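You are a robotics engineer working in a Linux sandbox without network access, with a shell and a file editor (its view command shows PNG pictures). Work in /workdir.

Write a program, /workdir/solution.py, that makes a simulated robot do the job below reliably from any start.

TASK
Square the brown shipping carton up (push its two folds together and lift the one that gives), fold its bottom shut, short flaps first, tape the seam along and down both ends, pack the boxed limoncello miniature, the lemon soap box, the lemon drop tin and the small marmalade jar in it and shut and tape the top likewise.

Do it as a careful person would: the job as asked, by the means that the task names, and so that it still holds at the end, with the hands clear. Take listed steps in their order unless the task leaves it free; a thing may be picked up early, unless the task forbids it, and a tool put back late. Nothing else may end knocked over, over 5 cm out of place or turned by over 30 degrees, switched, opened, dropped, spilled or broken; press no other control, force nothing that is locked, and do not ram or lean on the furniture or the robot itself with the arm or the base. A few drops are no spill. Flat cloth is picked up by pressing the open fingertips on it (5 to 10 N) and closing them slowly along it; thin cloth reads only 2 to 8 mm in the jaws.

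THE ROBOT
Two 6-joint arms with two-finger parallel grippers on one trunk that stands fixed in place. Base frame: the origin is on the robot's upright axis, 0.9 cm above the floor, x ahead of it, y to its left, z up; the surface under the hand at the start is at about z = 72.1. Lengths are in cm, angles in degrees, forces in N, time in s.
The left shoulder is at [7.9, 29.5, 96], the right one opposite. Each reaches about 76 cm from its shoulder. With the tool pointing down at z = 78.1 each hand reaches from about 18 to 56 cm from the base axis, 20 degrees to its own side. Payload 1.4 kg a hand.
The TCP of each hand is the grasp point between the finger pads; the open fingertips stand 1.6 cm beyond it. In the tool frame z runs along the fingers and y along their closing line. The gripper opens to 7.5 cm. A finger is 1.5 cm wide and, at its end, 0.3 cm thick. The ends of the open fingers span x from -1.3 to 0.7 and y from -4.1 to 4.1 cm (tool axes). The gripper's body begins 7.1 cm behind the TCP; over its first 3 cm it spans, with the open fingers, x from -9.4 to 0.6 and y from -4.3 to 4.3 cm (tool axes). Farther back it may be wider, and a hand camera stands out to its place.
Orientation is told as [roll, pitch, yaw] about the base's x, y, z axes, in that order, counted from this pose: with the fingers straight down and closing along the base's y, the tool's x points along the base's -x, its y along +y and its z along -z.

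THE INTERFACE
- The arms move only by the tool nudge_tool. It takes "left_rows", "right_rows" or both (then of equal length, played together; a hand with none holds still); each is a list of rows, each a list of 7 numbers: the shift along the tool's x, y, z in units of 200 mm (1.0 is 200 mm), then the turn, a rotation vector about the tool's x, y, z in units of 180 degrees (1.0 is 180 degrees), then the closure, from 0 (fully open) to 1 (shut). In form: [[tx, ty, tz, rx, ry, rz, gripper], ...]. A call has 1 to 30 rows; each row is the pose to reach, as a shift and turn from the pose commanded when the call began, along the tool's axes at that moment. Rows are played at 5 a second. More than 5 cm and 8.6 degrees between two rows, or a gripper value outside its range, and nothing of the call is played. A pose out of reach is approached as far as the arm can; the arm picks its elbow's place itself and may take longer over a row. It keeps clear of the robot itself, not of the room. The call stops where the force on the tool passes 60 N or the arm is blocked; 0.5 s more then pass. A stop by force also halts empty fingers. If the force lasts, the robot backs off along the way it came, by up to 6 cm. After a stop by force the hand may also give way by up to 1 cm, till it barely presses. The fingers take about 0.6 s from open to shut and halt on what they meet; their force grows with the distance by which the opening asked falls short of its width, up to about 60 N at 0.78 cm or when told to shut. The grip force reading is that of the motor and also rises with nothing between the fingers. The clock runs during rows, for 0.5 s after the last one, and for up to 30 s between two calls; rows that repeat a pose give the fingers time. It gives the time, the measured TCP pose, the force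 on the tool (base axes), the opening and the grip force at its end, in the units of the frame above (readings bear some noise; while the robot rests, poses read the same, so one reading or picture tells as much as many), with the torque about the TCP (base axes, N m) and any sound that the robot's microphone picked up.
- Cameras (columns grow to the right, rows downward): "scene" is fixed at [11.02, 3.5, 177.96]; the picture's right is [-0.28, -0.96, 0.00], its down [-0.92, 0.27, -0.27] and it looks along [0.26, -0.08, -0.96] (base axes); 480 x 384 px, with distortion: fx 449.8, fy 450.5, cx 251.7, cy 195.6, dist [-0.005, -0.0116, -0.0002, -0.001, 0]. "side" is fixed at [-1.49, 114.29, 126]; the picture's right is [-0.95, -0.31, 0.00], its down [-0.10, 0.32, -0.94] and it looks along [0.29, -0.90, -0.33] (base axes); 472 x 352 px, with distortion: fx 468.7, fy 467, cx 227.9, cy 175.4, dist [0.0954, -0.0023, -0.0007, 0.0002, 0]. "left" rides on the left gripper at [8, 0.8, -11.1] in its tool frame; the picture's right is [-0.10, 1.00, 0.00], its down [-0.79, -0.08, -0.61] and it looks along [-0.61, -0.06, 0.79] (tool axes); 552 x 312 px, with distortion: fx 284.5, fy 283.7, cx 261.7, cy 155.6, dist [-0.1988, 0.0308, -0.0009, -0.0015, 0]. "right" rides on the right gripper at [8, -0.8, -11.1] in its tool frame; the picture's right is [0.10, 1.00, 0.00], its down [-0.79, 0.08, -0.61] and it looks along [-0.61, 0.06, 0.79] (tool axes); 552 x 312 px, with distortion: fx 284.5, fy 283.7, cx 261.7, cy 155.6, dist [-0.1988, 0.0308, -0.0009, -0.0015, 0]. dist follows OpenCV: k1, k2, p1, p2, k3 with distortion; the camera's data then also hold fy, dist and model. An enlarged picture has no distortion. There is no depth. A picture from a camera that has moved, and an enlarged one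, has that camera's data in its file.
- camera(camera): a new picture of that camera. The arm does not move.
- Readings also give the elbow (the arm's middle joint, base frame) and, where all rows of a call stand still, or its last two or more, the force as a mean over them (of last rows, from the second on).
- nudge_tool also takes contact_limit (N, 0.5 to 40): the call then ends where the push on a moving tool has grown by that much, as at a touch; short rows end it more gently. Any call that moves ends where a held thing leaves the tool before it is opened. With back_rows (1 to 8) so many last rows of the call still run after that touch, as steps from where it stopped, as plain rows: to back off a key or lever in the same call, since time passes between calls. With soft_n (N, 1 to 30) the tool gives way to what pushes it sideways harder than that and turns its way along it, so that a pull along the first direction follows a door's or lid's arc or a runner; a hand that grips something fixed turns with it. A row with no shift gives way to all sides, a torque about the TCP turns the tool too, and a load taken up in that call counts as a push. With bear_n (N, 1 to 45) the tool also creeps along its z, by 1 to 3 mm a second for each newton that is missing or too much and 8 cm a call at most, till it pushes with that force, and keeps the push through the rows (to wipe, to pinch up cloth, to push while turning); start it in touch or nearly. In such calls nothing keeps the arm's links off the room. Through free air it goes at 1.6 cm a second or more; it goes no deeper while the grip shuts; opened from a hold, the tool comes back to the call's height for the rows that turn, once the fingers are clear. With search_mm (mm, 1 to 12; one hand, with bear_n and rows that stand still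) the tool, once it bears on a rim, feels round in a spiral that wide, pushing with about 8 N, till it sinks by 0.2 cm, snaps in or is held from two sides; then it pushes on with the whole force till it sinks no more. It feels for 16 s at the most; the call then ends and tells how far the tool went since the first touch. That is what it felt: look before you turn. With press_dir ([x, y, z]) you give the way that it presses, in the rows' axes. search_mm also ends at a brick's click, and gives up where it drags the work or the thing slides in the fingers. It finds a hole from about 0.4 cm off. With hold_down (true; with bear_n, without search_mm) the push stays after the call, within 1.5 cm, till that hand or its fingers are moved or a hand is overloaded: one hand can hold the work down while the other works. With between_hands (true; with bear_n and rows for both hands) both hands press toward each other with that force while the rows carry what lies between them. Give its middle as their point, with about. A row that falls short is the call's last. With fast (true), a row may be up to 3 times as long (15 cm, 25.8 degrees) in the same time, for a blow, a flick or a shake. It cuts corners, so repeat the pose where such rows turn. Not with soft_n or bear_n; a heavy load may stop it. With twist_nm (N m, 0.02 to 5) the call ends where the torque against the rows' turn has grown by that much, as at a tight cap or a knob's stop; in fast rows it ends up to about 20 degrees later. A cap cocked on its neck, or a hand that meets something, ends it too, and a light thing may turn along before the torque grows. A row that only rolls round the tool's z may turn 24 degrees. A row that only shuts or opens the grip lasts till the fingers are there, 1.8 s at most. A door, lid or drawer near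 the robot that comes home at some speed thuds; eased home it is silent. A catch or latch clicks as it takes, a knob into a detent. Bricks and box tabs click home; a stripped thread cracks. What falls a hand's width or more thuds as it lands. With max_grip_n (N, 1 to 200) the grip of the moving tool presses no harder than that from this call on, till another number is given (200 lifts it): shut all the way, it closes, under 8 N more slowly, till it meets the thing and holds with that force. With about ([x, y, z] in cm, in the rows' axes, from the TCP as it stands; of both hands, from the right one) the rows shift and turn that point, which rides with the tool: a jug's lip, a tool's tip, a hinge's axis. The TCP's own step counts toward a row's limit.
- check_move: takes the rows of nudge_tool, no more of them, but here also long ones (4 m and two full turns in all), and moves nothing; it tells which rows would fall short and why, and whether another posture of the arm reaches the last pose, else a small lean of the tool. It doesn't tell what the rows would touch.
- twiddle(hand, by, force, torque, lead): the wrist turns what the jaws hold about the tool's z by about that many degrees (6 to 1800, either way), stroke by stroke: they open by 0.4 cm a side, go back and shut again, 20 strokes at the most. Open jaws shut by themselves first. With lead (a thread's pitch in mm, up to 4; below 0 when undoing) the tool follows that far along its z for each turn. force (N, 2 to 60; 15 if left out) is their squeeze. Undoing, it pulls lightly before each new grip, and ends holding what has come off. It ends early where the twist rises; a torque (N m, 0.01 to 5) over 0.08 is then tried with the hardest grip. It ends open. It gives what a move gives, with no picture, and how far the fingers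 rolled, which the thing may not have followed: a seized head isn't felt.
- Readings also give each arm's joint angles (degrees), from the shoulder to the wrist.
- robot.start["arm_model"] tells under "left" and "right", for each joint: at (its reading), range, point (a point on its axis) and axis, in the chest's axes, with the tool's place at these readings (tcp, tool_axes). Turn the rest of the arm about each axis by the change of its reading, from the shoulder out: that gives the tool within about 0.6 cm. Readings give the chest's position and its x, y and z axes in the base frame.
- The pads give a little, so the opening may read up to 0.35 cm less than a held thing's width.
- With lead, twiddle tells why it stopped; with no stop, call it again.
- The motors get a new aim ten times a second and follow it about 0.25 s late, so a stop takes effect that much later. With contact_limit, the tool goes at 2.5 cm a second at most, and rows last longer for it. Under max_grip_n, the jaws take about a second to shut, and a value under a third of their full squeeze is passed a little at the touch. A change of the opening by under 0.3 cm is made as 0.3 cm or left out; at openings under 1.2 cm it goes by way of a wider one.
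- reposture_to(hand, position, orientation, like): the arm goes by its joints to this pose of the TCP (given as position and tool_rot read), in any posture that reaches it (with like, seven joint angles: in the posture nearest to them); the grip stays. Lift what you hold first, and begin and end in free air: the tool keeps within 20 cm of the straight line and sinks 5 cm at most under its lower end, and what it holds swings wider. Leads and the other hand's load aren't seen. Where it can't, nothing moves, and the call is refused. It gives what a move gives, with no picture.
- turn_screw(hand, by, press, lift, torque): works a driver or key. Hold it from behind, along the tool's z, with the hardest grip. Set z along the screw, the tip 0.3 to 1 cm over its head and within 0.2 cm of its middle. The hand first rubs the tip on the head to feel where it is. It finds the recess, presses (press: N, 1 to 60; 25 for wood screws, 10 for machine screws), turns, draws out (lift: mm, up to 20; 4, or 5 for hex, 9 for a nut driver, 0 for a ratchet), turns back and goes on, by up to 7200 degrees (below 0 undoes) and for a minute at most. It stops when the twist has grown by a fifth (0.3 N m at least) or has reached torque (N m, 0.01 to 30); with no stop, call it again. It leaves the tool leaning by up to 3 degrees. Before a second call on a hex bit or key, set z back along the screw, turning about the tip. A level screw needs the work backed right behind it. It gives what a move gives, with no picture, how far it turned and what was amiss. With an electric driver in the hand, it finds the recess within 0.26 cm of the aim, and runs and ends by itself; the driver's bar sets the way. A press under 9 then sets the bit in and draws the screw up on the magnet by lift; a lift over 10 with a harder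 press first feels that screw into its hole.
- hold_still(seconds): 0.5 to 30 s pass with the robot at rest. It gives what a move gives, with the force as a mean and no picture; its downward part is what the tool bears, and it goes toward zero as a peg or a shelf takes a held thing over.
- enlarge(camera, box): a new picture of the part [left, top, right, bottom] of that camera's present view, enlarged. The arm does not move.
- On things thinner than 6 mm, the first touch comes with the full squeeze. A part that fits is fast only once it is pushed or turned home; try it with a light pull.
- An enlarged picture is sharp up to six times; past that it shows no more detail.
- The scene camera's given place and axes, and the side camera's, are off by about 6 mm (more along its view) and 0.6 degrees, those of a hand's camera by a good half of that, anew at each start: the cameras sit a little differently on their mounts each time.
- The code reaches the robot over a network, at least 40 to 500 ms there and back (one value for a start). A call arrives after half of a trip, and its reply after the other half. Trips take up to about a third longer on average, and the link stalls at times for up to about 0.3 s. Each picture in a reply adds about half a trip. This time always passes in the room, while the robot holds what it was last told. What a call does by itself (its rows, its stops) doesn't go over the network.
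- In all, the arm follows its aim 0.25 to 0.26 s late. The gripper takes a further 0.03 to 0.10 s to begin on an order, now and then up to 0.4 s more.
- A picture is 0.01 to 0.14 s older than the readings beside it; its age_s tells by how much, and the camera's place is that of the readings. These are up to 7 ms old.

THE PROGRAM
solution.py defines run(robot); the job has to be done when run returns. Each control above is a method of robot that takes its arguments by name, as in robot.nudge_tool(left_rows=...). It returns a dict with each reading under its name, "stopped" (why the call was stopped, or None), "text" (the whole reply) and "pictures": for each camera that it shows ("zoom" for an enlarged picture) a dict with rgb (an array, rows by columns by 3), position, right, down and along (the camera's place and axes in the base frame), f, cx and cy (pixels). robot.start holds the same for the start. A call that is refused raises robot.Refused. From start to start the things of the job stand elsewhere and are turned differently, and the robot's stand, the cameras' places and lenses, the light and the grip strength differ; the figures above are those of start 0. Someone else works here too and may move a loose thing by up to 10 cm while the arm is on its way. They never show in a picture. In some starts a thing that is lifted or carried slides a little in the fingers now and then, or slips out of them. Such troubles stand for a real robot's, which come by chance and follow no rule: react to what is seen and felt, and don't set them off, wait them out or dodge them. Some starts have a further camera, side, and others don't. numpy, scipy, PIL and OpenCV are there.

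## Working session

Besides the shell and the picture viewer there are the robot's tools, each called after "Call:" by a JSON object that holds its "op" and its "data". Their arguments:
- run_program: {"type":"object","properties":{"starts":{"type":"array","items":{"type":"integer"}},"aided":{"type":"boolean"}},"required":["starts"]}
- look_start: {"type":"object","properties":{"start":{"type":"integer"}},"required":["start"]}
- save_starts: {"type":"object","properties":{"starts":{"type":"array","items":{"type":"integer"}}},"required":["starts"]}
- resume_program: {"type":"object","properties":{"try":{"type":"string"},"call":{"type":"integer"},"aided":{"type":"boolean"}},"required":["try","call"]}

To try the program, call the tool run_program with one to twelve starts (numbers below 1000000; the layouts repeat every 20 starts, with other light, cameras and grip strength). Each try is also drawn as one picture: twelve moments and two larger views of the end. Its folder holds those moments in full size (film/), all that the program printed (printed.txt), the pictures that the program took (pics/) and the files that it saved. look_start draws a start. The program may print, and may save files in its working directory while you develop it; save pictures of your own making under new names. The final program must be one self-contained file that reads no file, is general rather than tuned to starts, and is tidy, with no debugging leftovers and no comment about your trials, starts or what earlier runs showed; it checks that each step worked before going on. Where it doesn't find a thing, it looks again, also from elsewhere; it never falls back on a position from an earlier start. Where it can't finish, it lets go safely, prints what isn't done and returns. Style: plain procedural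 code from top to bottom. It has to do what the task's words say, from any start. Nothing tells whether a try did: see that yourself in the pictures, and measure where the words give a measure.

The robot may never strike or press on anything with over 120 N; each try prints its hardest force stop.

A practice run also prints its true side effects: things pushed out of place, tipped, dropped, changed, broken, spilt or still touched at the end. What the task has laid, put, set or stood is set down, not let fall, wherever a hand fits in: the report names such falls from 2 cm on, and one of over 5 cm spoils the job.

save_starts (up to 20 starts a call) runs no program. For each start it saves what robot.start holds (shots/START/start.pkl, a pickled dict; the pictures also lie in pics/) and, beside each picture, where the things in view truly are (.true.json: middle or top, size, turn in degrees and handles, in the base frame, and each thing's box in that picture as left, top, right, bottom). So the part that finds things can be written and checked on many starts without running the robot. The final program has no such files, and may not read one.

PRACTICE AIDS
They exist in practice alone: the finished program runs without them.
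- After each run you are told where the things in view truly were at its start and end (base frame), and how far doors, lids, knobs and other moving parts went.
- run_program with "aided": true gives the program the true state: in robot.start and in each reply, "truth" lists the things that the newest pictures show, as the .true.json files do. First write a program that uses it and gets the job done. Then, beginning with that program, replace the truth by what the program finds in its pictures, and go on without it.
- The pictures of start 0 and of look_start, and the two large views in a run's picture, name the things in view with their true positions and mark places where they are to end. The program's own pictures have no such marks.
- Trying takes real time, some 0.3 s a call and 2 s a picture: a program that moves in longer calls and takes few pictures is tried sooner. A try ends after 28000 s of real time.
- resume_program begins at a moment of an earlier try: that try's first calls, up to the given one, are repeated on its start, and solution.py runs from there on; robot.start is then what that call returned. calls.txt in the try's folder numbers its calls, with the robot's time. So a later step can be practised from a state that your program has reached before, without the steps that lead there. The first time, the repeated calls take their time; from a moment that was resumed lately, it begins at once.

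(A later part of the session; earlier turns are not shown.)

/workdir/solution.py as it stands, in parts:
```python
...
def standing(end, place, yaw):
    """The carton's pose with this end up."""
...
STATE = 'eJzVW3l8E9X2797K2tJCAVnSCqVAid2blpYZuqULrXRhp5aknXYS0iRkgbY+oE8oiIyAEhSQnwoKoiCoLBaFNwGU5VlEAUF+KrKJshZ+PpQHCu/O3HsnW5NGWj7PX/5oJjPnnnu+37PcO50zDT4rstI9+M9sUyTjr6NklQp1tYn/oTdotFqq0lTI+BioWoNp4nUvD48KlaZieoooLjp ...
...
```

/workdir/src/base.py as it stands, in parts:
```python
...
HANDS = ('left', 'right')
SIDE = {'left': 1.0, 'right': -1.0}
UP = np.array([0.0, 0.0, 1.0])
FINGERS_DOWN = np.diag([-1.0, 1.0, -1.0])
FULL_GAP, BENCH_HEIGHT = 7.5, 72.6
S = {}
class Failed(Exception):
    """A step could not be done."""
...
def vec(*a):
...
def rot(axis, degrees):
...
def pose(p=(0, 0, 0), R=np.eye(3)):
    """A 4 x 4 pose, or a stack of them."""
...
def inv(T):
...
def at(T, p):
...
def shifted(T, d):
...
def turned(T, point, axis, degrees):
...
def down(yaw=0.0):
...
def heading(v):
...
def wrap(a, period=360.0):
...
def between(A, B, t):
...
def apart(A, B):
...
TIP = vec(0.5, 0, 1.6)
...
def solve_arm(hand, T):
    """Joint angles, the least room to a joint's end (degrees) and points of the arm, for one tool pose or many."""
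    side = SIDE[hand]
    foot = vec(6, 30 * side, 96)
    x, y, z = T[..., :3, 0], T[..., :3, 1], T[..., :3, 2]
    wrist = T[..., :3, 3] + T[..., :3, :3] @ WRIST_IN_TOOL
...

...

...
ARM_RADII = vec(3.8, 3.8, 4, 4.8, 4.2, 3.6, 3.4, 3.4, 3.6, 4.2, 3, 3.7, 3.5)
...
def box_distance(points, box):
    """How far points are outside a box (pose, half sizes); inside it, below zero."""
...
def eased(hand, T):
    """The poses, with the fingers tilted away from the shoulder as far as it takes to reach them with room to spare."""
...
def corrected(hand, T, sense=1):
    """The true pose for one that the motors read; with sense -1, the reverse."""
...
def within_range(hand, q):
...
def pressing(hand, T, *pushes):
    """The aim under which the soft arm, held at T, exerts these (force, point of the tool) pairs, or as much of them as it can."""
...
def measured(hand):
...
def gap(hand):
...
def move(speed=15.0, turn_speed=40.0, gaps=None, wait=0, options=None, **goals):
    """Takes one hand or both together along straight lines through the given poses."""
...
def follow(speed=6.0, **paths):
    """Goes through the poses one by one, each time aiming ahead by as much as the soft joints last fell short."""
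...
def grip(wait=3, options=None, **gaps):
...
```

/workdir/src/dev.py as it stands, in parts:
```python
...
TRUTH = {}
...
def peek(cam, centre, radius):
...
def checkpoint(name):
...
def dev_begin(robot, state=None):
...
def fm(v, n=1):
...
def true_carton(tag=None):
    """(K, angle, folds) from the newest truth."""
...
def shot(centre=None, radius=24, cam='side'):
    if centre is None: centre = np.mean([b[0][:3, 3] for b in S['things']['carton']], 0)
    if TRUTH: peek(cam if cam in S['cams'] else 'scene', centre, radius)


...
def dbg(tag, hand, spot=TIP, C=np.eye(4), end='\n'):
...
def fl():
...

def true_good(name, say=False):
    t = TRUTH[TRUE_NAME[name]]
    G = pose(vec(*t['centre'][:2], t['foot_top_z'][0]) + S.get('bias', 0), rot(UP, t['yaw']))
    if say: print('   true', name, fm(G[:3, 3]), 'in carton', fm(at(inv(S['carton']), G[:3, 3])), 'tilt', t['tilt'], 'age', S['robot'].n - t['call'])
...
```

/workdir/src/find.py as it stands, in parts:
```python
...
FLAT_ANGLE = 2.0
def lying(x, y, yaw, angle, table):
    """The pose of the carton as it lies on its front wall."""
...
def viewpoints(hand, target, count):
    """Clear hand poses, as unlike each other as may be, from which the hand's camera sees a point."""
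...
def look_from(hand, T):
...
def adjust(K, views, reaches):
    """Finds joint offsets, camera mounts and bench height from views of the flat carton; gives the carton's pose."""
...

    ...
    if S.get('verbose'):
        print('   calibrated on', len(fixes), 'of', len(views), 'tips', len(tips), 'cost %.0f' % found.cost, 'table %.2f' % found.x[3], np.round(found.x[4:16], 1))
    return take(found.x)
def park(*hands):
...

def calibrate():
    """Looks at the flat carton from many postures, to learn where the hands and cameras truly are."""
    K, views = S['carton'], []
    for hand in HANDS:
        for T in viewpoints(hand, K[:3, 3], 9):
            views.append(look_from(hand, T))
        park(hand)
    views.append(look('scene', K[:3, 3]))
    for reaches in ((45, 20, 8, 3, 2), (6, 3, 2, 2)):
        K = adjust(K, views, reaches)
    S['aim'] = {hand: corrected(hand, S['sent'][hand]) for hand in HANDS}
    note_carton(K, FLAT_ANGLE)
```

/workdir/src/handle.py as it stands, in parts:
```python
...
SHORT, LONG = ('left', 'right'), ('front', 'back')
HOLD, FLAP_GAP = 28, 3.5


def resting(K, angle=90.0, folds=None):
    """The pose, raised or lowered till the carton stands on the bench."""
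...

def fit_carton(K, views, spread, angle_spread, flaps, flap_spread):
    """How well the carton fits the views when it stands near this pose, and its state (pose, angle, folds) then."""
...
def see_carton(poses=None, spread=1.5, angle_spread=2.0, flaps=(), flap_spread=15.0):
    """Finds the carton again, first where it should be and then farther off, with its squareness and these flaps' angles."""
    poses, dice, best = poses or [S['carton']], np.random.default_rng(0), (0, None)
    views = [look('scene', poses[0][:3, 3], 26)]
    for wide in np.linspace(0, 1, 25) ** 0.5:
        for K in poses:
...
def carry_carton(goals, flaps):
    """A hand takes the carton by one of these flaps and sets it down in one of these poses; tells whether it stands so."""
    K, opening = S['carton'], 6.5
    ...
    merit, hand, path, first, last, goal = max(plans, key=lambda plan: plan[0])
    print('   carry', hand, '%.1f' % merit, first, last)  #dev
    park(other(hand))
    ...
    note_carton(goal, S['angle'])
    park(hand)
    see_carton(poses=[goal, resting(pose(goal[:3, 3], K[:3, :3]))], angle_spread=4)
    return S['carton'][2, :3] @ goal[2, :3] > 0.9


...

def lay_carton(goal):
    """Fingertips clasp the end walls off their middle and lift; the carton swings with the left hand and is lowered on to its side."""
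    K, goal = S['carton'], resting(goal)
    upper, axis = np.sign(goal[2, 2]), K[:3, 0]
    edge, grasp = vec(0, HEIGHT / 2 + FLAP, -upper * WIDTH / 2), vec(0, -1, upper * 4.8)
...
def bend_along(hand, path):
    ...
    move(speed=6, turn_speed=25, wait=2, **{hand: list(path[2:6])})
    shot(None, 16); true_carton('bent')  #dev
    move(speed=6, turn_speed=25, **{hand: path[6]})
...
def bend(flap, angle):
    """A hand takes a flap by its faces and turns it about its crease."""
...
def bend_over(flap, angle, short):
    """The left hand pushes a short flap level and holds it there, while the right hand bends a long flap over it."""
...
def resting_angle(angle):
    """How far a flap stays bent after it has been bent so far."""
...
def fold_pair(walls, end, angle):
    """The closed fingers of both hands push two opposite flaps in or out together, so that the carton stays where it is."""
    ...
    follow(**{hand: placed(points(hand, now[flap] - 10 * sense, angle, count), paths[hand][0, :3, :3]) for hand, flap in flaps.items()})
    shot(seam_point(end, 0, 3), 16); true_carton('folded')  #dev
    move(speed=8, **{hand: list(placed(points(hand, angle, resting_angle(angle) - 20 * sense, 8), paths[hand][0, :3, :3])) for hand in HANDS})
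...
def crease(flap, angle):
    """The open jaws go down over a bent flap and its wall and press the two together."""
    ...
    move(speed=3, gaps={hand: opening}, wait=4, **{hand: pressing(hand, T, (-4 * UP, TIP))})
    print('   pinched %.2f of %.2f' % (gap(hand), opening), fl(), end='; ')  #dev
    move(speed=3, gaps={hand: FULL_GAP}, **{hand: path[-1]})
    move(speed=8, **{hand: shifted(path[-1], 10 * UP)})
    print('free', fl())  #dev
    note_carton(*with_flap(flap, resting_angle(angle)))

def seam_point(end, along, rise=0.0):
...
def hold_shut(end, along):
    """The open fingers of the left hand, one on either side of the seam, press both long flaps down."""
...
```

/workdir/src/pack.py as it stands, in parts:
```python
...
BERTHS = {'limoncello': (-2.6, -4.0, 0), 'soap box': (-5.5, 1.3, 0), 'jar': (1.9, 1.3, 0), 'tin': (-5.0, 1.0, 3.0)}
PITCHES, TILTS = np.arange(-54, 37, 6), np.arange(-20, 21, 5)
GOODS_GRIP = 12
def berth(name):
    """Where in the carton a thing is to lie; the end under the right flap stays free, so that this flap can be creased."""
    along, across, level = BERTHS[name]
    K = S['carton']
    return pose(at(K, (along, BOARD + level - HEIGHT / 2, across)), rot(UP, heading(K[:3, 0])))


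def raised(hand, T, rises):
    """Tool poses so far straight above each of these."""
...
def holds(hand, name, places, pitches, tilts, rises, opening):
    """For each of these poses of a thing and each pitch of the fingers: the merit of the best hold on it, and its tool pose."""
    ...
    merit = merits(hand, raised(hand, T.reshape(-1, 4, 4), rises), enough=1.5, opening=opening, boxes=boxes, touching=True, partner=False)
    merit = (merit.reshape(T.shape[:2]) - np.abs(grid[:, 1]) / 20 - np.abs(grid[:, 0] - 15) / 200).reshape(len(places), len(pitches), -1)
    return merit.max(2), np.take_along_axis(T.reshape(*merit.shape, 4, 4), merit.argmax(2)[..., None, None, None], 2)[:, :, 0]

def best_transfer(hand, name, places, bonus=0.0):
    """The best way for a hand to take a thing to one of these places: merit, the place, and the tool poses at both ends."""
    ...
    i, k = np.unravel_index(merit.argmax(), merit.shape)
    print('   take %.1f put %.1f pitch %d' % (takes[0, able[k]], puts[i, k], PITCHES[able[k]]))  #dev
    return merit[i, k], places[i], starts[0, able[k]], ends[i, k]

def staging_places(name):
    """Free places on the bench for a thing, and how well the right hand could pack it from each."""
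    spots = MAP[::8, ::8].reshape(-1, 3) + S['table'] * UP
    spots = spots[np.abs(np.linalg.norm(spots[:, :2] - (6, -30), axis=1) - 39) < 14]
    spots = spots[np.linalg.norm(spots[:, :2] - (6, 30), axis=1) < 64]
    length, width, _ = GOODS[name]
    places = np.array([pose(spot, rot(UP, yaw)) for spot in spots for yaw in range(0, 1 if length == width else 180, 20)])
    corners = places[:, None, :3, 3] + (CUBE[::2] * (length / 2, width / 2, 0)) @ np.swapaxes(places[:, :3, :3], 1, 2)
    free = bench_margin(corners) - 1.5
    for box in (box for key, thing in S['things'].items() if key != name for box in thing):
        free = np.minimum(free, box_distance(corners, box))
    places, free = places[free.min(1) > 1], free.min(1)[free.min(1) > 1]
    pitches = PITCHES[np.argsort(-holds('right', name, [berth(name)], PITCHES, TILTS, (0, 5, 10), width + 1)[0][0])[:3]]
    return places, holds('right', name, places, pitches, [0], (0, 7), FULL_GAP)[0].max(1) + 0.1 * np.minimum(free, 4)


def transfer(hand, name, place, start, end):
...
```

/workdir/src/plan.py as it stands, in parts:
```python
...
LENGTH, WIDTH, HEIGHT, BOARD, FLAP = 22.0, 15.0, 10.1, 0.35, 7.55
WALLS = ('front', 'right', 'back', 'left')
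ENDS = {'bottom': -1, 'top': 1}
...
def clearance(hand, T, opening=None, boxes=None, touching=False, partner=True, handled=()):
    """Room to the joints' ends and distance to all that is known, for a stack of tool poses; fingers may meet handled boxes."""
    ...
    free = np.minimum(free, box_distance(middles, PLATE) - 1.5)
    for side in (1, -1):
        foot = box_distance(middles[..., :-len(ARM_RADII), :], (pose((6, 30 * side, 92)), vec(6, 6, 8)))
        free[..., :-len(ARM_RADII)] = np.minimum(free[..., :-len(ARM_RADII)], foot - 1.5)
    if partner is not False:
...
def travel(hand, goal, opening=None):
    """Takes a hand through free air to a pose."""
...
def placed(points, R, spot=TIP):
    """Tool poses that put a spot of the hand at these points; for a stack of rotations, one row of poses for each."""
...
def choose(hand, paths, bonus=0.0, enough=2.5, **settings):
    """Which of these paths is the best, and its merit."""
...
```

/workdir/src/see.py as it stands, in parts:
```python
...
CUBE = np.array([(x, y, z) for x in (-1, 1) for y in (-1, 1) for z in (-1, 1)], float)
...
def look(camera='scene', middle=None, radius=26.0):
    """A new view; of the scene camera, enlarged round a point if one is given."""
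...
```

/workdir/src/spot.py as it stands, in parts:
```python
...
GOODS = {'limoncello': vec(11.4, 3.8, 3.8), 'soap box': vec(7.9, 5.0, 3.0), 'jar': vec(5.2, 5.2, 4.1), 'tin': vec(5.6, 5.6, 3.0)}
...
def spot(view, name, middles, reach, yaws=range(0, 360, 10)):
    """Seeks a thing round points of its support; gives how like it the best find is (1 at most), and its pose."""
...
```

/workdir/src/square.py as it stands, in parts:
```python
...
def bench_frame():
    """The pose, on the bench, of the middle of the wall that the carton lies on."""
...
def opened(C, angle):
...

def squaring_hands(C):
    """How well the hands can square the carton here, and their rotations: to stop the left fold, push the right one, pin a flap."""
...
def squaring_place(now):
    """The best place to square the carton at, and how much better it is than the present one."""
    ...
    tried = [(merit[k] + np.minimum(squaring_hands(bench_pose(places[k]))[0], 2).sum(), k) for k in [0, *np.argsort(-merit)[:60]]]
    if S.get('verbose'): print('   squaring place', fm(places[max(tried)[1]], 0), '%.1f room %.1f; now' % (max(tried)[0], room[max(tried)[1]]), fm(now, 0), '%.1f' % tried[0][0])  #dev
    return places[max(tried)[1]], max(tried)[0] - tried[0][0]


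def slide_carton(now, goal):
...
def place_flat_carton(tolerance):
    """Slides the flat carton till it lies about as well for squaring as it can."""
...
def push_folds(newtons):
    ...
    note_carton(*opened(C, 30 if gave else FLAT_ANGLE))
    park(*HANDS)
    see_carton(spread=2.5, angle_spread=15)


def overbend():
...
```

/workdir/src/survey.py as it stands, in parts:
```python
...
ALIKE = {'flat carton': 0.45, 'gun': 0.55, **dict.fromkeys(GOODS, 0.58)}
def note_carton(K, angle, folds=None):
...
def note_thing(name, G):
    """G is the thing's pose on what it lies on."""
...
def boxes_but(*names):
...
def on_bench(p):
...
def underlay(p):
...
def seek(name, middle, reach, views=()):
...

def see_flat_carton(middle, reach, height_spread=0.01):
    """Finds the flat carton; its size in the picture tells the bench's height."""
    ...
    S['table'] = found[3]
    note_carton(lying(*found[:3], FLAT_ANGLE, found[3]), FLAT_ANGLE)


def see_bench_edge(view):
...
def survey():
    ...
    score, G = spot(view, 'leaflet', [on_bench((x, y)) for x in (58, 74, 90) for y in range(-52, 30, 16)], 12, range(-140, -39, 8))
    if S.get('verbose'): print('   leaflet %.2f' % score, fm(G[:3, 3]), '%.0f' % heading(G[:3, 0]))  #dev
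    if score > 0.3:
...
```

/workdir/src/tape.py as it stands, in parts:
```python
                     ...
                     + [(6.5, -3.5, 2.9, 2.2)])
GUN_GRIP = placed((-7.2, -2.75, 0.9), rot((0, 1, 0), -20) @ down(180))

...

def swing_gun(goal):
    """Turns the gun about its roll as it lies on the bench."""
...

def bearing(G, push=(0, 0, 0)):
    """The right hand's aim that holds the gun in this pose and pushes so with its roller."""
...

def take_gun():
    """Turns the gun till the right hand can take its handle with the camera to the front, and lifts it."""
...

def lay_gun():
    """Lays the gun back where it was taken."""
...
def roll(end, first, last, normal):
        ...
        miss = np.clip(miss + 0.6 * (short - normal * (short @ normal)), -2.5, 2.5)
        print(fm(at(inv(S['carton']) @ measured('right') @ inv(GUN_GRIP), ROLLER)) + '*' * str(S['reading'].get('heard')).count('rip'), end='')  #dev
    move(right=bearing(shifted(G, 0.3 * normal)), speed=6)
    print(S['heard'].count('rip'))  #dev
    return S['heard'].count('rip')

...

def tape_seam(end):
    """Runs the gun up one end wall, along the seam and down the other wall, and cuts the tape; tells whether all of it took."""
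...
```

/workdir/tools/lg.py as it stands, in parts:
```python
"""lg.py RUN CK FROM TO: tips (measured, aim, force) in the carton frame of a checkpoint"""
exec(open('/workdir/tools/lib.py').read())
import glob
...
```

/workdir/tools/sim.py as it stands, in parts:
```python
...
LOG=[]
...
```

```bash
cd /workdir && python3 - <<'E'
import re
p='src/handle.py'; s=open(p).read()
s=s.replace('''HOLD, FLAP_GAP = 28, 3.5
''','''HOLD, FLAP_GAP = 28, 3.5
STANDING_OUTLINE = outline((-LENGTH / 2, -WIDTH / 2), (LENGTH / 2, WIDTH / 2))
''')
s=s.replace('''def fit_carton(''','''def standing(end, place):
    """The carton's pose with this end up at a place on the bench, or a stack of them."""
    return bench_pose(place) @ shifted(resting(pose(R=rot((1, 0, 0), 90 * ENDS[end]))), -S['table'] * UP)


def carton_place():
    return vec(*S['carton'][:2, 3], wrap(heading(S['carton'][:3, 0]) + 90) - 90)


def roominess(places, points=STANDING_OUTLINE, overhang=0):
    """A merit for how free the carton would stand at each of these places."""
    room = room_for(bench_pose(places), points, overhang, 'carton')
    return np.minimum(room, 4) + 3 * np.minimum(room - 2, 0)


def fit_carton(''',1)
s=s.replace('''    views = [look('scene', poses[0][:3, 3], 26)]
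''','''    park(*HANDS)
    views = [look('scene', poses[0][:3, 3], 26)]
    keep_sight(views, poses, spread, angle_spread, flaps)  #dev
''')
s=s.replace('''    if S.get('verbose'):
        print('   seen', fm(S['carton'][:3, 3]), 'az %.0f' % heading(S['carton'][:3, 0]), fm([S['angle']] + [S['folds'][f] for f in flaps]), 'share %.2f wide %.1f' % (best[0], wide))
    return S['carton']
''','''    dbg_sight(flaps, best[0], wide)  #dev
''')
s=s.replace('''    park(hand)
    see_carton(poses=[goal, resting(pose(goal[:3, 3], K[:3, :3]))], angle_spread=4)
    return S['carton'][2, :3] @ goal[2, :3] > 0.9
''','''    see_carton([goal] + [K] * int(K[2, :3] @ goal[2, :3] < 0.9), angle_spread=4)


def shift_carton(end, place):
    """Drags the standing carton to a place by one of its upright flaps."""
    for attempt in range(1, 4):
        if np.linalg.norm((carton_place() - place) / (2, 2, 5)) > attempt:
            carry_carton([standing(end, place)], [(wall, end) for wall in WALLS if S['folds'].get((wall, end), 0) < 38])
''')
s=s.replace("sets it down in one of these poses; tells whether it stands so.","sets it down in one of these poses.")
s=s.replace('''def lay_carton(goal):''','''def lay_carton():''')
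s=s.replace('''    K, goal = S['carton'], resting(goal)
    upper, axis''','''    K = S['carton']
    goal = resting(K @ pose(R=rot((1, 0, 0), -90)) @ pose((0, -2, 0)))
    upper, axis''')
s=s.replace('''    park(*HANDS)
    see_carton(poses=[goal, resting(pose(goal[:3, 3], K[:3, :3]))])
    return S['carton'][2, :3] @ goal[2, :3] > 0.9
''','''    see_carton([goal, K])


def stand_carton(end):
    """Turns the carton till it stands with this end up."""
    for _ in range(6):
        K = S['carton']
        if ENDS[end] * K[2, 1] > 0.9:
            return
        if ENDS[end] * K[2, 1] < -0.9:
            lay_carton()
            continue
        goals = []
        for turn in (-15, 0, 15):
            shifts = grid_of(range(-8, 9, 2), range(-8, 9, 2), turn)
            merit = roominess(carton_place() + shifts) - np.linalg.norm(shifts[:, :2], axis=1) / 4
            goals.append(standing(end, carton_place() + shifts[merit.argmax()]))
        carry_carton(goals, [('back' if K[2, 2] > 0 else 'front', end)])
    raise Failed('the carton does not stand with its %s up' % end)
''')
open(p,'w').write(s)

p='src/square.py'; s=open(p).read()
s=s.replace("    park(*HANDS)\n    see_carton(","    see_carton(")
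open(p,'w').write(s)
E
cat > src/close.py <<'E'
# ---------------------------------------------------------------- shutting an end

def taping_place(end):
    """A place for the carton where the gun has a clear run over it and the left hand still reaches it."""
    places = grid_of(range(30, 58, 2), range(-40, 1, 2), range(-95, -39, 5))
    merit = roominess(places, np.vstack([STANDING_OUTLINE, (26, 0, 6)]), [0] * len(STANDING_OUTLINE) + [30])
    merit -= np.maximum(np.linalg.norm(places[:, :2] - FEET['left'][:2], axis=1) - 57, 0) / 3
    best = np.argsort(-merit)[:1500]
    stations = [gun_over(end, *place) for place in ((-3 - END_WALL, -4), (-END_WALL, 1), (END_WALL, 1), (END_WALL, -LEG))] + [cutting(end, 26)]
    paths = standing(end, places[best])[:, None] @ inv(S['carton']) @ stations @ GUN_GRIP
    return places[best[choose('right', paths, merit[best], 4.5, opening=2.6, boxes=boxes_but('carton', 'gun'), partner=False)[0]]]


def free_place(liked, leeway):
    """The place for the carton that is nearest to the liked one and leaves it room."""
    places = liked + grid_of(range(-12, 13), range(-20, 21), range(-12, 13, 4))
    return places[np.argmax(roominess(places) - np.linalg.norm((places - liked) / leeway, axis=1))]


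def least_fold(flaps):
    return min(S['folds'].get(flap, 0) for flap in flaps)


def fold_flaps(walls, end, angle):
    """Bends two opposite flaps a little, each by itself, and then pushes both in so far."""
    flaps = [(wall, end) for wall in walls]
    for _ in range(5):
        if least_fold(flaps) > resting_angle(angle) - 13:
            return
        upright = [flap for flap in flaps if least_fold([flap]) < 13]
        for flap in upright:
            bend(flap, 60 if walls == SHORT else 50)
        if not upright:
            fold_pair(walls, end, angle)
        see_carton(flaps=flaps)
    raise Failed('the %s flaps do not stay folded' % end)


def shut_bottom():
    stand_carton('bottom')
    if least_fold([(wall, 'bottom') for wall in LONG]) < 13:
        shift_carton('bottom', taping_place('bottom'))
        fold_flaps(SHORT, 'bottom', 118)
        for wall in SHORT:
            crease((wall, 'bottom'), 158)
            see_carton()
    fold_flaps(LONG, 'bottom', 88)


def shut_top():
    """The goods leave room to crease only one short flap; the other is held down while the first long flap goes over it."""
    for _ in range(3):
        if least_fold([('front', 'top')]) < 13:
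            shift_carton('top', free_place(vec(45, -14, -82), (4, 5, 10)))
            fold_flaps(SHORT, 'top', 108)
            crease(('right', 'top'), 158)
            see_carton()
            bend_over(('front', 'top'), 52, ('left', 'top'))
            see_carton(flaps=[('front', 'top')])
    if least_fold([('back', 'top')]) < 13:
        shift_carton('top', taping_place('top'))
    fold_flaps(LONG, 'top', 88)


def tape_end(end):
    flaps = [(wall, end) for wall in LONG]
    for _ in range(3):
        take_gun()
        heard = tape_seam(end)
        park('left')
        lay_gun()
        see_carton(flaps=flaps)
        if heard and least_fold(flaps) > 70:
            note_carton(S['carton'], S['angle'], {**S['folds'], **{(wall, end): 90 for wall in WALLS}})
            return
    raise Failed('the tape does not hold the %s shut' % end)
E
grep -n "vec(6, 30\|(6, 30\|(6, -30" src/*.py
```

```text
src/base.py:117:    foot = vec(6, 30 * side, 96)
src/base.py:193:    wrist = vec(6, 30 * side, 96) + 2 * out + UPPER_ARM * upper + FOREARM * fore + WRIST_LINK * link
src/base.py:203:    out = (T[..., :3, 3] - vec(6, 30 * SIDE[hand], 0)) * vec(1, 1, 0)
src/pack.py:49:    spots = spots[np.abs(np.linalg.norm(spots[:, :2] - (6, -30), axis=1) - 39) < 14]
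src/pack.py:50:    spots = spots[np.linalg.norm(spots[:, :2] - (6, 30), axis=1) < 64]
src/plan.py:50:        foot = box_distance(middles[..., :-len(ARM_RADII), :], (pose((6, 30 * side, 92)), vec(6, 6, 8)))
```

```bash
cd /workdir && python3 - <<'E'
def sub(p,*pairs):
    s=open(p).read()
    for a,b in zip(pairs[::2],pairs[1::2]):
        assert a in s,(p,a)
        s=s.replace(a,b)
    open(p,'w').write(s)
sub('src/base.py',"UP = np.array([0.0, 0.0, 1.0])\n","FEET = {hand: np.array([6, 30 * SIDE[hand], 96]) for hand in HANDS}\nUP = np.array([0.0, 0.0, 1.0])\n",
"    side = SIDE[hand]\n    foot = vec(6, 30 * side, 96)\n","    side, foot = SIDE[hand], FEET[hand]\n",
"vec(6, 30 * side, 96) + 2","FEET[hand] + 2","vec(6, 30 * SIDE[hand], 0))","FEET[hand])")
sub('src/plan.py',"    for side in (1, -1):\n        foot = box_distance(middles[..., :-len(ARM_RADII), :], (pose((6, 30 * side, 92)), vec(6, 6, 8)))\n",
"    for place in FEET.values():\n        foot = box_distance(middles[..., :-len(ARM_RADII), :], (pose(place - 4 * UP), vec(6, 6, 8)))\n")
sub('src/survey.py','''def see_flat_carton(''','''def see_thing(name):
    """Finds a thing again, on the board or on the bench."""
    G = seek(name, underlay(S['poses'][name][:3, 3]), 15)
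    under = underlay(G[:3, 3])
    note_thing(name, G if abs(G[2, 3] - under[2]) < 0.3 else seek(name, under, 3))


def see_close(hand, name):
    """The hand's camera looks at the thing that it is about to take; tells whether this lies about where it was."""
    before, view = S['poses'][name], look(hand)
    score, G = spot(view, name, [before[:3, 3]], 11)
    keep_close(view, name, before, score, G)  #dev
    there = score > ALIKE[name] - 0.1 and apart(G, before)[0] < 1.8 and apart(G, before)[1] < 25
    if there and name in GOODS:
        note_thing(name, pose(G[:3, 3], before[:3, :3]))
    return there


def see_flat_carton(''')
s=open('src/tape.py').read()
a=s.index('def take_gun'); b=s.index('def lay_gun')
s=s[:a]+'''def gun_move():
    """The least shift and turn of the gun after which the right hand can take its handle with the camera to the front."""
    G = S['poses']['gun']
    moves = grid_of(range(-24, 5, 2), range(-12, 13, 2), range(-70, 81, 10))
    places = bench_pose((*G[:2, 3], heading(G[:3, 0])) + moves)
    room = room_for(places, GUN_BALLS[:, :3], 1 - np.minimum(GUN_BALLS[:, 0], 0), 'gun')
    bonus = np.minimum(room - 5, 0) - np.linalg.norm(moves * (1, 1, 0.08), axis=1) / 20 - 0.4 * moves.any(1)
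    paths = np.stack([places @ pose(rise * UP) @ GUN_GRIP for rise in (0, 8)], 1)
    k = choose('right', paths, bonus, 2.2, opening=7, boxes=boxes_but('gun'), touching=True, partner=False)[0]
    if S.get('verbose') and moves[k].any(): print('   gun move', moves[k], 'room %.1f' % room[k])  #dev
    return moves[k].any(), places[k]


def take_gun():
    for attempt in range(6):
        see_thing('gun')
        needed, G = gun_move()
        if needed:
            swing_gun(G, attempt < 2)
            continue
        travel('right', shifted(G, 7 * UP) @ GUN_GRIP, 7)
        if attempt > 2 or see_close('right', 'gun'):
            move(right=G @ GUN_GRIP, speed=6, wait=2)
            grip(right=0, wait=5)
            print('   gun grip', gap('right'))  #dev
            if abs(gap('right') - GUN_HANDLE) < 0.6:
                del S['things']['gun']
                S['held']['right'] = np.column_stack([at(inv(GUN_GRIP), GUN_BALLS[:, :3]), GUN_BALLS[:, 3]])
                return move(right=[bearing(shifted(G, z * UP)) for z in (1, 7)], speed=8, wait=2)
            grip(right=7)
            move(right=shifted(G, 7 * UP) @ GUN_GRIP, speed=8)
    raise Failed('the tape gun cannot be taken')


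def put_gun_back():
    for attempt in range(4):
        see_thing('gun')
        distance, angle = apart(S['poses']['gun'], S['gun home'])
        if distance < 2.5 and angle < 15:
            return
        swing_gun(S['gun home'], attempt < 1)
    raise Failed('the tape gun is not back in its place')


'''+s[b:]
a=s.index('def swing_gun'); b=s.index('def bearing')
s=s[:a]+'''def swing_gun(goal, wary):
    """Takes the gun by its handle from behind and slides it over the bench."""
    G = S['poses']['gun']
    grips = [placed((x, -2.75, 1.2), rot((0, 1, 0), -lean) @ rot((1, 0, 0), tilt) @ down()) for x in (-9, -12) for lean in range(0, 51, 10)
             for tilt in (0, -8, 8)]
    way = [shifted(G, 7 * UP)] + [between(G, goal, t) for t in np.linspace(0, 1, 5)] + [shifted(goal, 7 * UP)]
    paths = np.array(way) @ np.array(grips)[:, None]
    paths[:, (0, -1)] = eased('right', paths[:, (0, -1)])
    path = list(paths[choose('right', paths, -8 * np.abs(paths[:, 1, 2, 1]), opening=6, boxes=boxes_but('gun'), touching=True)[0]])
    travel('right', path[0], 6)
    if wary and not see_close('right', 'gun'):
        return
    move(right=path[1], speed=6, wait=1)
    grip(right=0, wait=5)
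    move(right=[pressing('right', T, (3 * UP, TIP)) for T in path[1:-1]] + [path[-2]], speed=8, turn_speed=25, wait=2)
    grip(right=6)
    move(right=path[-1], speed=8)
    note_thing('gun', goal)


'''+s[b:]
s=s.replace("GUN_GRIP = placed(","GUN_HANDLE, END_WALL, LEG = 2.6, (LENGTH + BOARD) / 2 + ROLLER_RADIUS, 5.8\nGUN_GRIP = placed(")
a=s.index('def tape_seam')
s=s[:a]+'''def cutting(end, tilt):
    """The gun's pose at the end of its run, tilted on to its blade."""
    G = gun_over(end, END_WALL, -LEG)
    return turned(G, at(G, ROLLER), np.cross(UP, S['carton'][:3, 0]), tilt)


def tape_seam(end):
    """Runs the gun up one end wall, along the seam and down the other wall, and cuts the tape; tells whether all of it took."""
    hold, way, top = hold_shut(end, -3), -S['carton'][:3, 0], ROLLER_RADIUS
    travel('right', bearing(gun_over(end, -END_WALL - 3, -4)))
    rips = [roll(end, (-END_WALL, -LEG), (-END_WALL, -0.8), -way)]
    move(right=[bearing(gun_over(end, *place)) for place in ((-END_WALL, top), (1 - END_WALL, top + 0.5))], speed=4)
    rips.append(roll(end, (-10.4, top), (-7, top), UP))
    move(left=[hold, shifted(hold, 4 * way + 6 * UP)], speed=8)
    hold = hold_aside(end)
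    rips[-1] += roll(end, (-7, top), (10.4, top), UP)
    move(right=[bearing(gun_over(end, *place)) for place in ((END_WALL, top), (END_WALL + 0.7, 0), (END_WALL + 0.7, -1.2))], speed=4)
    rips.append(roll(end, (END_WALL, -1.2), (END_WALL, -LEG), way))
    for tilt in (26, 32, 38):
        move(right=[bearing(cutting(end, a), -4 * way) for a in (0, tilt)], speed=4, turn_speed=15, wait=2)
        if 'snap' in S['heard']:
            break
    move(right=[bearing(shifted(cutting(end, tilt), back * way)) for back in (0, 4)], speed=4)
    move(left=[hold, eased('left', shifted(hold, 5 * UP))], speed=8)
    print('   tape', rips, 'snap' in S['heard'], tilt)  #dev
    return min(rips) >= 2 and 'snap' in S['heard']
'''
s=s.replace("        print(fm(at(inv(S['carton']) @ measured","        if S.get('verbose', 0) > 1: print(fm(at(inv(S['carton']) @ measured").replace("    print(S['heard'].count('rip'))  #dev\n","")
open('src/tape.py','w').write(s)
E
cat > tools/sub.py <<'E'
def sub(p,*pairs):
    p='/workdir/'+p; s=open(p).read()
    for a,b in zip(pairs[::2],pairs[1::2]):
        assert a in s,(p,a)
        s=s.replace(a,b)
    open(p,'w').write(s)
def put(p,name,text):
    """replaces the top-level function of this name"""
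    import re
    p='/workdir/'+p; s=open(p).read(); a=s.index('def %s('%name); m=re.search(r'\n\n\n(?=\S)',s[a:])
    s=s[:a]+text.strip('\n')+(s[a+m.start():] if m else '\n') if text.strip() else s[:a]+(s[a+m.end():] if m else '')
    open(p,'w').write(s)
E
grep -rh "right_finger_gap" runs/*/calls.txt 2>/dev/null | head -1; python3 - <<'E'
import pickle,glob,collections
for f in sorted(glob.glob('/workdir/runs/0[56]*/log.pkl'))[-14:]:
    try: L=pickle.load(open(f,'rb'))
    except Exception: continue
    g=[round(r['right_finger_gap'],1) for n,r,a in L if 'rip' in str(r.get('heard'))]
    if g: print(f,collections.Counter(g))
E
```

```text
/workdir/runs/054_start15/log.pkl Counter({2.2: 6})
/workdir/runs/055_start15/log.pkl Counter({2.2: 18})
/workdir/runs/066_start15/log.pkl Counter({2.2: 19})
```

```bash
cd /workdir && python3 - <<'E'
exec(open('tools/sub.py').read())
sub('src/tape.py',"LEG = 2.6,","LEG = 2.2,")
sub('src/close.py',"opening=2.6","opening=GUN_HANDLE")
put('src/pack.py','staging_places','''
def staging_places(name):
    """Free places for a thing, and how well the right hand could pack it from each."""
    length, width, _ = GOODS[name]
    spots = grid_of(range(24, 60, 3), range(-24, 12, 3), range(0, 1 if length == width else 180, 20))
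    spots = spots[(np.linalg.norm(spots[:, :2] - FEET['right'][:2], axis=1) < 53) & (np.linalg.norm(spots[:, :2] - FEET['left'][:2], axis=1) < 64)]
    places, rim = bench_pose(spots), outline(-GOODS[name] / 2, GOODS[name] / 2)
    room = room_for(places, rim, -1, name, 'board')
    heights = np.array([[underlay(p)[2] for p in at(G, CUBE[::2] * (GOODS[name] / 2 + 1))] for G in places])
    places[:, 2, 3] = heights[:, 0]
    free = (room > 1.5) & (np.ptp(heights, axis=1) < 0.1)
    pitches = PITCHES[np.argsort(-holds('right', name, [berth(name)], PITCHES, TILTS, (0, 5, 10), width + 1)[0][0])[:3]]
    ease = holds('right', name, places[free], pitches, [0], (0, 7), FULL_GAP)[0].max(1) + 0.1 * np.minimum(room[free], 4)
    best = np.argsort(-ease)[:150]
    return places[free][best], 2 * np.minimum(ease[best] - 1.6, 0)
''')
put('src/pack.py','transfer','''
def transfer(hand, name, place, start, end, wary):
    """Takes a thing up and sets it down elsewhere; tells whether it did."""
    (length, width, height), G = GOODS[name], S['poses'][name]
    travel(hand, eased(hand, shifted(start, 4 * UP) @ pose((0, 0, -4))), FULL_GAP)
    if not see_close(hand, name) and wary:
        return False
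    start, G = S['poses'][name] @ inv(G) @ start, S['poses'][name]
    follow(**{hand: raised(hand, start, (6, 3.5, 0, 0))})
    grip(wait=7, options={'max_grip_n': GOODS_GRIP}, **{hand: 0})
    print('   grip %.2f' % gap(hand), end=' '); dbg('at', hand, TIP, S['poses'][name], ' ')  #dev
    taken, way = 0.85 < gap(hand) / width < 1.2, list(raised(hand, start, (7, 3, 0, 0)))
    if taken:
        del S['things'][name]
        S['held'][hand] = np.array([(*at(inv(start) @ G, (x * (length - width) / 2, 0, height / 2)), 0.6 * width) for x in (-1, 0, 1)])
        move(speed=8, **{hand: way[1::-1]})
        inside = box_distance(place[:3, 3], (S['carton'], vec(LENGTH, HEIGHT, WIDTH) / 2)) < 1
        way = list(raised(hand, end, (19, 14, 10, 7, 4.5, 2, 0.6, -0.1) if inside else (6, 2, 0.6, -0.1)))
        travel(hand, way[0])
        follow(**{hand: way})
        print('gap %.2f' % gap(hand), end=' '); dbg('at', hand, TIP, place)  #dev
        note_thing(name, place)
    grip(options={'max_grip_n': 200}, **{hand: min(gap(hand) + 1.2, FULL_GAP)})
    S['held'][hand] = None
    move(speed=8, **{hand: way[-3::-1]})
    return taken


def pack_thing(name):
    """The right hand packs a thing; if it can't take it well where it lies, the thing is first laid elsewhere."""
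    for attempt in range(8):
        see_carton()
        see_thing(name)
        merit, *plan = best_transfer('right', name, [berth(name)])
        if merit > 0.5 - 0.3 * attempt:
            if transfer('right', name, *plan, attempt < 3):
                look('right'); true_good(name, True)  #dev
                del S['things'][name], S['poses'][name]
                return
        else:
            places, ease = staging_places(name)
            plans = {hand: best_transfer(hand, name, places, ease) for hand in HANDS}
            hand = max(HANDS, key=lambda h: plans[h][0])
            transfer(hand, name, *plans[hand][1:], attempt < 2)
    raise Failed('the %s cannot be packed' % name)


def pack_goods():
    stand_carton('top')
    flaps = [(wall, 'top') for wall in SHORT]
    for _ in range(2):
        if max(S['folds'].get(flap, 0) for flap in flaps) > -12:
            fold_pair(SHORT, 'top', -55)
            see_carton(flaps=flaps)
    shift_carton('top', free_place(vec(43, -28, -80), (4, 4, 8)))
    for name in BERTHS:
        if name in S['poses']:
            pack_thing(name)
''')
sub('src/pack.py',"np.abs(grid[:, 0] - 15) / 200)","np.abs(grid[:, 0] - 15) / 200 + np.minimum(grid[:, 0] + 20, 0) / 12)",
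"    print('   take %.1f put %.1f pitch %d' %","    if S.get('verbose'): print('  ', name, hand, 'take %.1f put %.1f pitch %d' %")
put('src/find.py','calibrate','''
def calibrate():
    """Looks at the flat carton from many postures, to learn where the hands and cameras truly are."""
    for _ in range(3):
        K, views = S['carton'], []
        for hand in HANDS:
            views += [look_from(hand, T) for T in viewpoints(hand, K[:3, 3], 9)]
            park(hand)
        views.append(see_flat_carton(on_bench(K[:3, 3]), 15))
        if np.linalg.norm(apart(K, S['carton']) / vec(0.4, 1.5)) < 1:
            break
    for reaches in ((45, 20, 8, 3, 2), (6, 3, 2, 2)):
        K = adjust(K, views, reaches)
    S['aim'] = {hand: corrected(hand, S['sent'][hand]) for hand in HANDS}
    note_carton(K, FLAT_ANGLE)
''')
sub('src/find.py',"""    if S.get('verbose'):
        print('   calibrated on', len(fixes), 'of', len(views), 'tips', len(tips), 'cost %.0f' % found.cost, 'table %.2f' % found.x[3], np.round(found.x[4:16], 1))
""","""    print('   calibrated on', len(fixes), 'of', len(views), 'tips', len(tips), 'cost %.0f' % found.cost, 'table %.2f' % found.x[3])  #dev
""")
sub('src/survey.py',"""    note_carton(lying(*found[:3], FLAT_ANGLE, found[3]), FLAT_ANGLE)
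""","""    note_carton(lying(*found[:3], FLAT_ANGLE, found[3]), FLAT_ANGLE)
    return view
""","    if S.get('verbose'): print('   leaflet","    if S.get('verbose', 0) > (score > 0.35): print('   leaflet")
s=open('src/dev.py').read()
s+='''

def slim(view):
    return {k: (v.astype(np.uint8) if k == 'rgb' else v) for k, v in view.items() if k not in ('warmth', 'light')}


def keep_sight(views, *args):
    pickle.dump(([slim(v) for v in views], args, {k: v for k, v in S.items() if k not in ('robot', 'whole', 'reading')}, TRUTH, S['robot'].n), open('sight_%04d.pkl' % S['robot'].n, 'wb'))


def keep_close(view, name, before, score, G):
    pickle.dump((slim(view), name, before, TRUTH, S['table']), open('close_%04d.pkl' % S['robot'].n, 'wb'))
    print('   close', name, '%.2f' % score, fm(G[:2, 3] - before[:2, 3]), '%.0f' % apart(G, before)[1])


def dbg_sight(flaps, share, wide):
    import sys
    line = '[%d] %s: %s a%.0f %s sh%.2f%s' % (S['robot'].n, S.pop('did', sys._getframe(2).f_code.co_name), fm(carton_place(), 0), S['angle'], fm([S['folds'][f] for f in flaps], 0) if flaps else '', share, ' WIDE' * int(wide > 0))
    if TRUTH:
        K, angle, folds = true_carton(); d, a = apart(K, S['carton'])
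        line += ' | a%.0f %s' % (angle, ' '.join('%s%s=%.0f' % (f[0][0], f[1][0], v) for f, v in sorted(folds.items()) if f in flaps or abs(v - S['folds'].get(f, 0)) > 3)) + (' OFF %.1f %.0f' % (d, a)) * int(d > 1 or a > 3)
    print(line)
'''
s=s.replace("def true_good(name, say=False):\n","def true_good(name, say=False):\n    if not TRUTH: return\n")
s=s.replace("    if TRUTH: peek(","    if TRUTH and S.get('verbose', 0) > 1: peek(")
open('src/dev.py','w').write(s)
sub('src/handle.py',"    shot(None, 16); true_carton('bent')  #dev","    shot(None, 16); S['did'] = 'bend'  #dev",
"    shot(seam_point(end, 0, 3), 16); true_carton('folded')  #dev","    shot(seam_point(end, 0, 3), 16); S['did'] = 'pair'  #dev",
"    print('   pinched %.2f of %.2f' % (gap(hand), opening), fl(), end='; ')  #dev","    shot(None, 16); S['did'] = 'crease %s %.1f/%.1f' % (hand[0], gap(hand), opening)  #dev",
"    print('free', fl())  #dev\n","",
"    print('   carry', hand, '%.1f' % merit, first, last)  #dev","    S['did'] = 'carry %s %.1f %d-%d to %s' % (hand[0], merit, first, last, fm([*goal[:2, 3], heading(goal[:3, 0])], 0))  #dev")
E
cat > src/main.py <<'E'
# ---------------------------------------------------------------- the job

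def get_ready():
    """Finds all things, and calibrates arms and cameras on the flat carton."""
    see_flat_carton(on_bench((40, -20)), 40, 1)
    survey()
    place_flat_carton(4)
    calibrate()
    survey()
    S['gun home'] = S['poses']['gun']


def let_go():
    """Lays down what the hands hold and takes them clear of everything."""
    for hand in HANDS:
        S['aim'][hand] = T = within_range(hand, solve_arm(hand, measured(hand))[0])
        if S['held'][hand] is None and clearance(hand, T)[1] < 4:
            grip(options={'max_grip_n': 200}, **{hand: min(gap(hand) + 2, FULL_GAP)})
            move(speed=6, **{hand: eased(hand, shifted(T, 3 * UP) @ pose((0, 0, -4)))})
    park('left')
    if S['held']['right'] is not None:
        lay_gun()
    park('right')


STEPS = (('find the things', get_ready), ('square the carton', square_up), ('fold the bottom shut', shut_bottom),
         ('tape the bottom', tape_end, 'bottom'), ('pack the goods', pack_goods), ('fold the top shut', shut_top),
         ('tape the top', tape_end, 'top'), ('put the tape gun back', put_gun_back))
E
cat > exp/all.py <<'E'
#use base plan see spot find survey square handle tape close pack main dev
def run(robot):
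    import traceback
    robot=dev_begin(robot,STATE); S['verbose']=1
    for k in range(S.get('step',0),len(STEPS)):
        try: STEPS[k][1](*STEPS[k][2:])
        except Exception as e:
            print('FAILED',repr(e),' < '.join('%s:%d'%(f.name,f.lineno) for f in traceback.extract_tb(e.__traceback__)[:0:-1])); look(); return
        S['step']=k+1; checkpoint(str(k+1))
E
cat > tools/dry.py <<'E'
import os,sys,traceback
os.environ['PARTS']='base plan see spot find survey square handle tape close pack main dev'
exec(open('/workdir/tools/lib.py').read()); exec(open('/workdir/tools/sim.py').read())
def see_carton(*a,**k):
    park(*HANDS)
    d=S.pop('did','')
    if d.startswith('carry') and V: say('   ',d)
def see_close(*a): return True
def see_thing(n): park(*HANDS)
_gap=gap
def gap(hand):
    f=sys._getframe(1)
    return GOODS[f.f_locals['name']][1] if f.f_code.co_name=='transfer' else GUN_HANDLE if f.f_code.co_name=='take_gun' else _gap(hand)
say=print; V=int(os.environ.get('V',0))
if not V: print=nothing
for s in map(int,sys.argv[1:]):
    world(s); S['gun home']=S['poses']['gun']; S['verbose']=V; t=time.time()
    C=bench_frame(); note_carton(*opened(bench_pose(squaring_place(vec(*C[:2,3],heading(C[:3,0])))[0]),90)); err=''
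    for st in STEPS[2:]:
        try: st[1](*st[2:])
        except Exception as e:
            err='FAILED '+repr(e)+' < '.join('%s:%d'%(f.name,f.lineno) for f in traceback.extract_tb(e.__traceback__)[:0:-1]); break
    say(s,'%.0fs'%(time.time()-t),S['robot'].n,' '.join('%s.%s(%.1f,%.0f)'%(w,h[0],f,r) for w,h,f,r in LOG if (f<0.4 or r<7) and w!='squaring_hands'),err,flush=True)
E
V=1 python3 tools/dry.py 15
```

```text
   squaring place (46 -14 -116) 7.9 room 4.8; now (50 -12 -96) 6.2
    carry r 1.1 2-9 to (48 -14 -131)
    carry r 1.7 0-9 to (48 -6 -40)
   gun move [-4.  2. 50.] room 20.9
   gun grip 2.2
   tape [7, 20, 6] True 26
    carry l 1.3 1-9 to (47 -8 -55)
    carry r 2.3 0-9 to (44 -28 -80)
   limoncello right take -403.6 put 0.3 pitch 6
   limoncello left take 1.3 put 1.6 pitch -24
   limoncello right take -403.3 put 1.8 pitch 30
   grip 3.80 gap 3.80    limoncello right take 2.0 put 0.3 pitch 6
   grip 3.80 gap 3.80    true limoncello (62.2 21.3 72.8) in carton (-45.4 -4.4 -26.5) tilt 0 age 255
   soap box right take -403.8 put 0.6 pitch 24
   soap box left take 1.4 put 1.6 pitch -24
   soap box right take -403.8 put 1.8 pitch 30
   grip 5.00 gap 5.00    soap box right take 2.0 put 0.6 pitch 18
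   grip 5.00 gap 5.00    true soap box (63.9 29.9 72.8) in carton (-53.6 -4.4 -29.7) tilt 0 age 290
   jar right take -0.7 put -4.8 pitch -36
   jar left take 1.9 put 2.0 pitch 18
   jar right take -0.3 put -0.1 pitch -42
   grip 5.20 gap 5.20    jar right take 1.9 put 0.8 pitch -12
   grip 5.20 gap 5.20    true jar (55.7 11.5 72.8) in carton (-36.9 -4.4 -18.4) tilt 0 age 324
   tin right take -3.0 put -9.2 pitch -54
   tin left take 0.8 put 2.1 pitch 6
   tin right take -3.0 put -2.7 pitch -54
   grip 5.60 gap 5.60    tin right take 2.0 put 1.2 pitch 6
   grip 5.60 gap 5.60    true tin (64.5 9.8 72.8) in carton (-33.7 -4.4 -26.8) tilt 0 age 358
    carry r 2.3 0-9 to (45 -14 -82)
    carry r 2.4 0-9 to (48 -8 -50)
   gun grip 2.2
   tape [7, 20, 6] True 26
15 19s 542 plan_carry.l(-3.7,-123) plan_carry.l(-3.7,-106) plan_carry.l(-3.7,-96) plan_carry.l(2.4,-57) bend.l(-0.8,-59) bend.r(0.2,24) bend.l(-1.0,-113) bend.r(0.3,5) crease.l(2.0,-108) bend.l(0.1,43) bend.r(0.9,-50) bend.l(-0.7,32) bend.r(0.1,-21) lay_carton.r(-0.5,13) plan_carry.r(-0.5,3) plan_carry.r(1.5,4) bend.l(-1.0,-11) bend.r(0.2,13) bend.l(-0.8,-94) crease.l(-1.4,-86) bend.l(-0.6,42) bend.r(-1.2,-46) 
```

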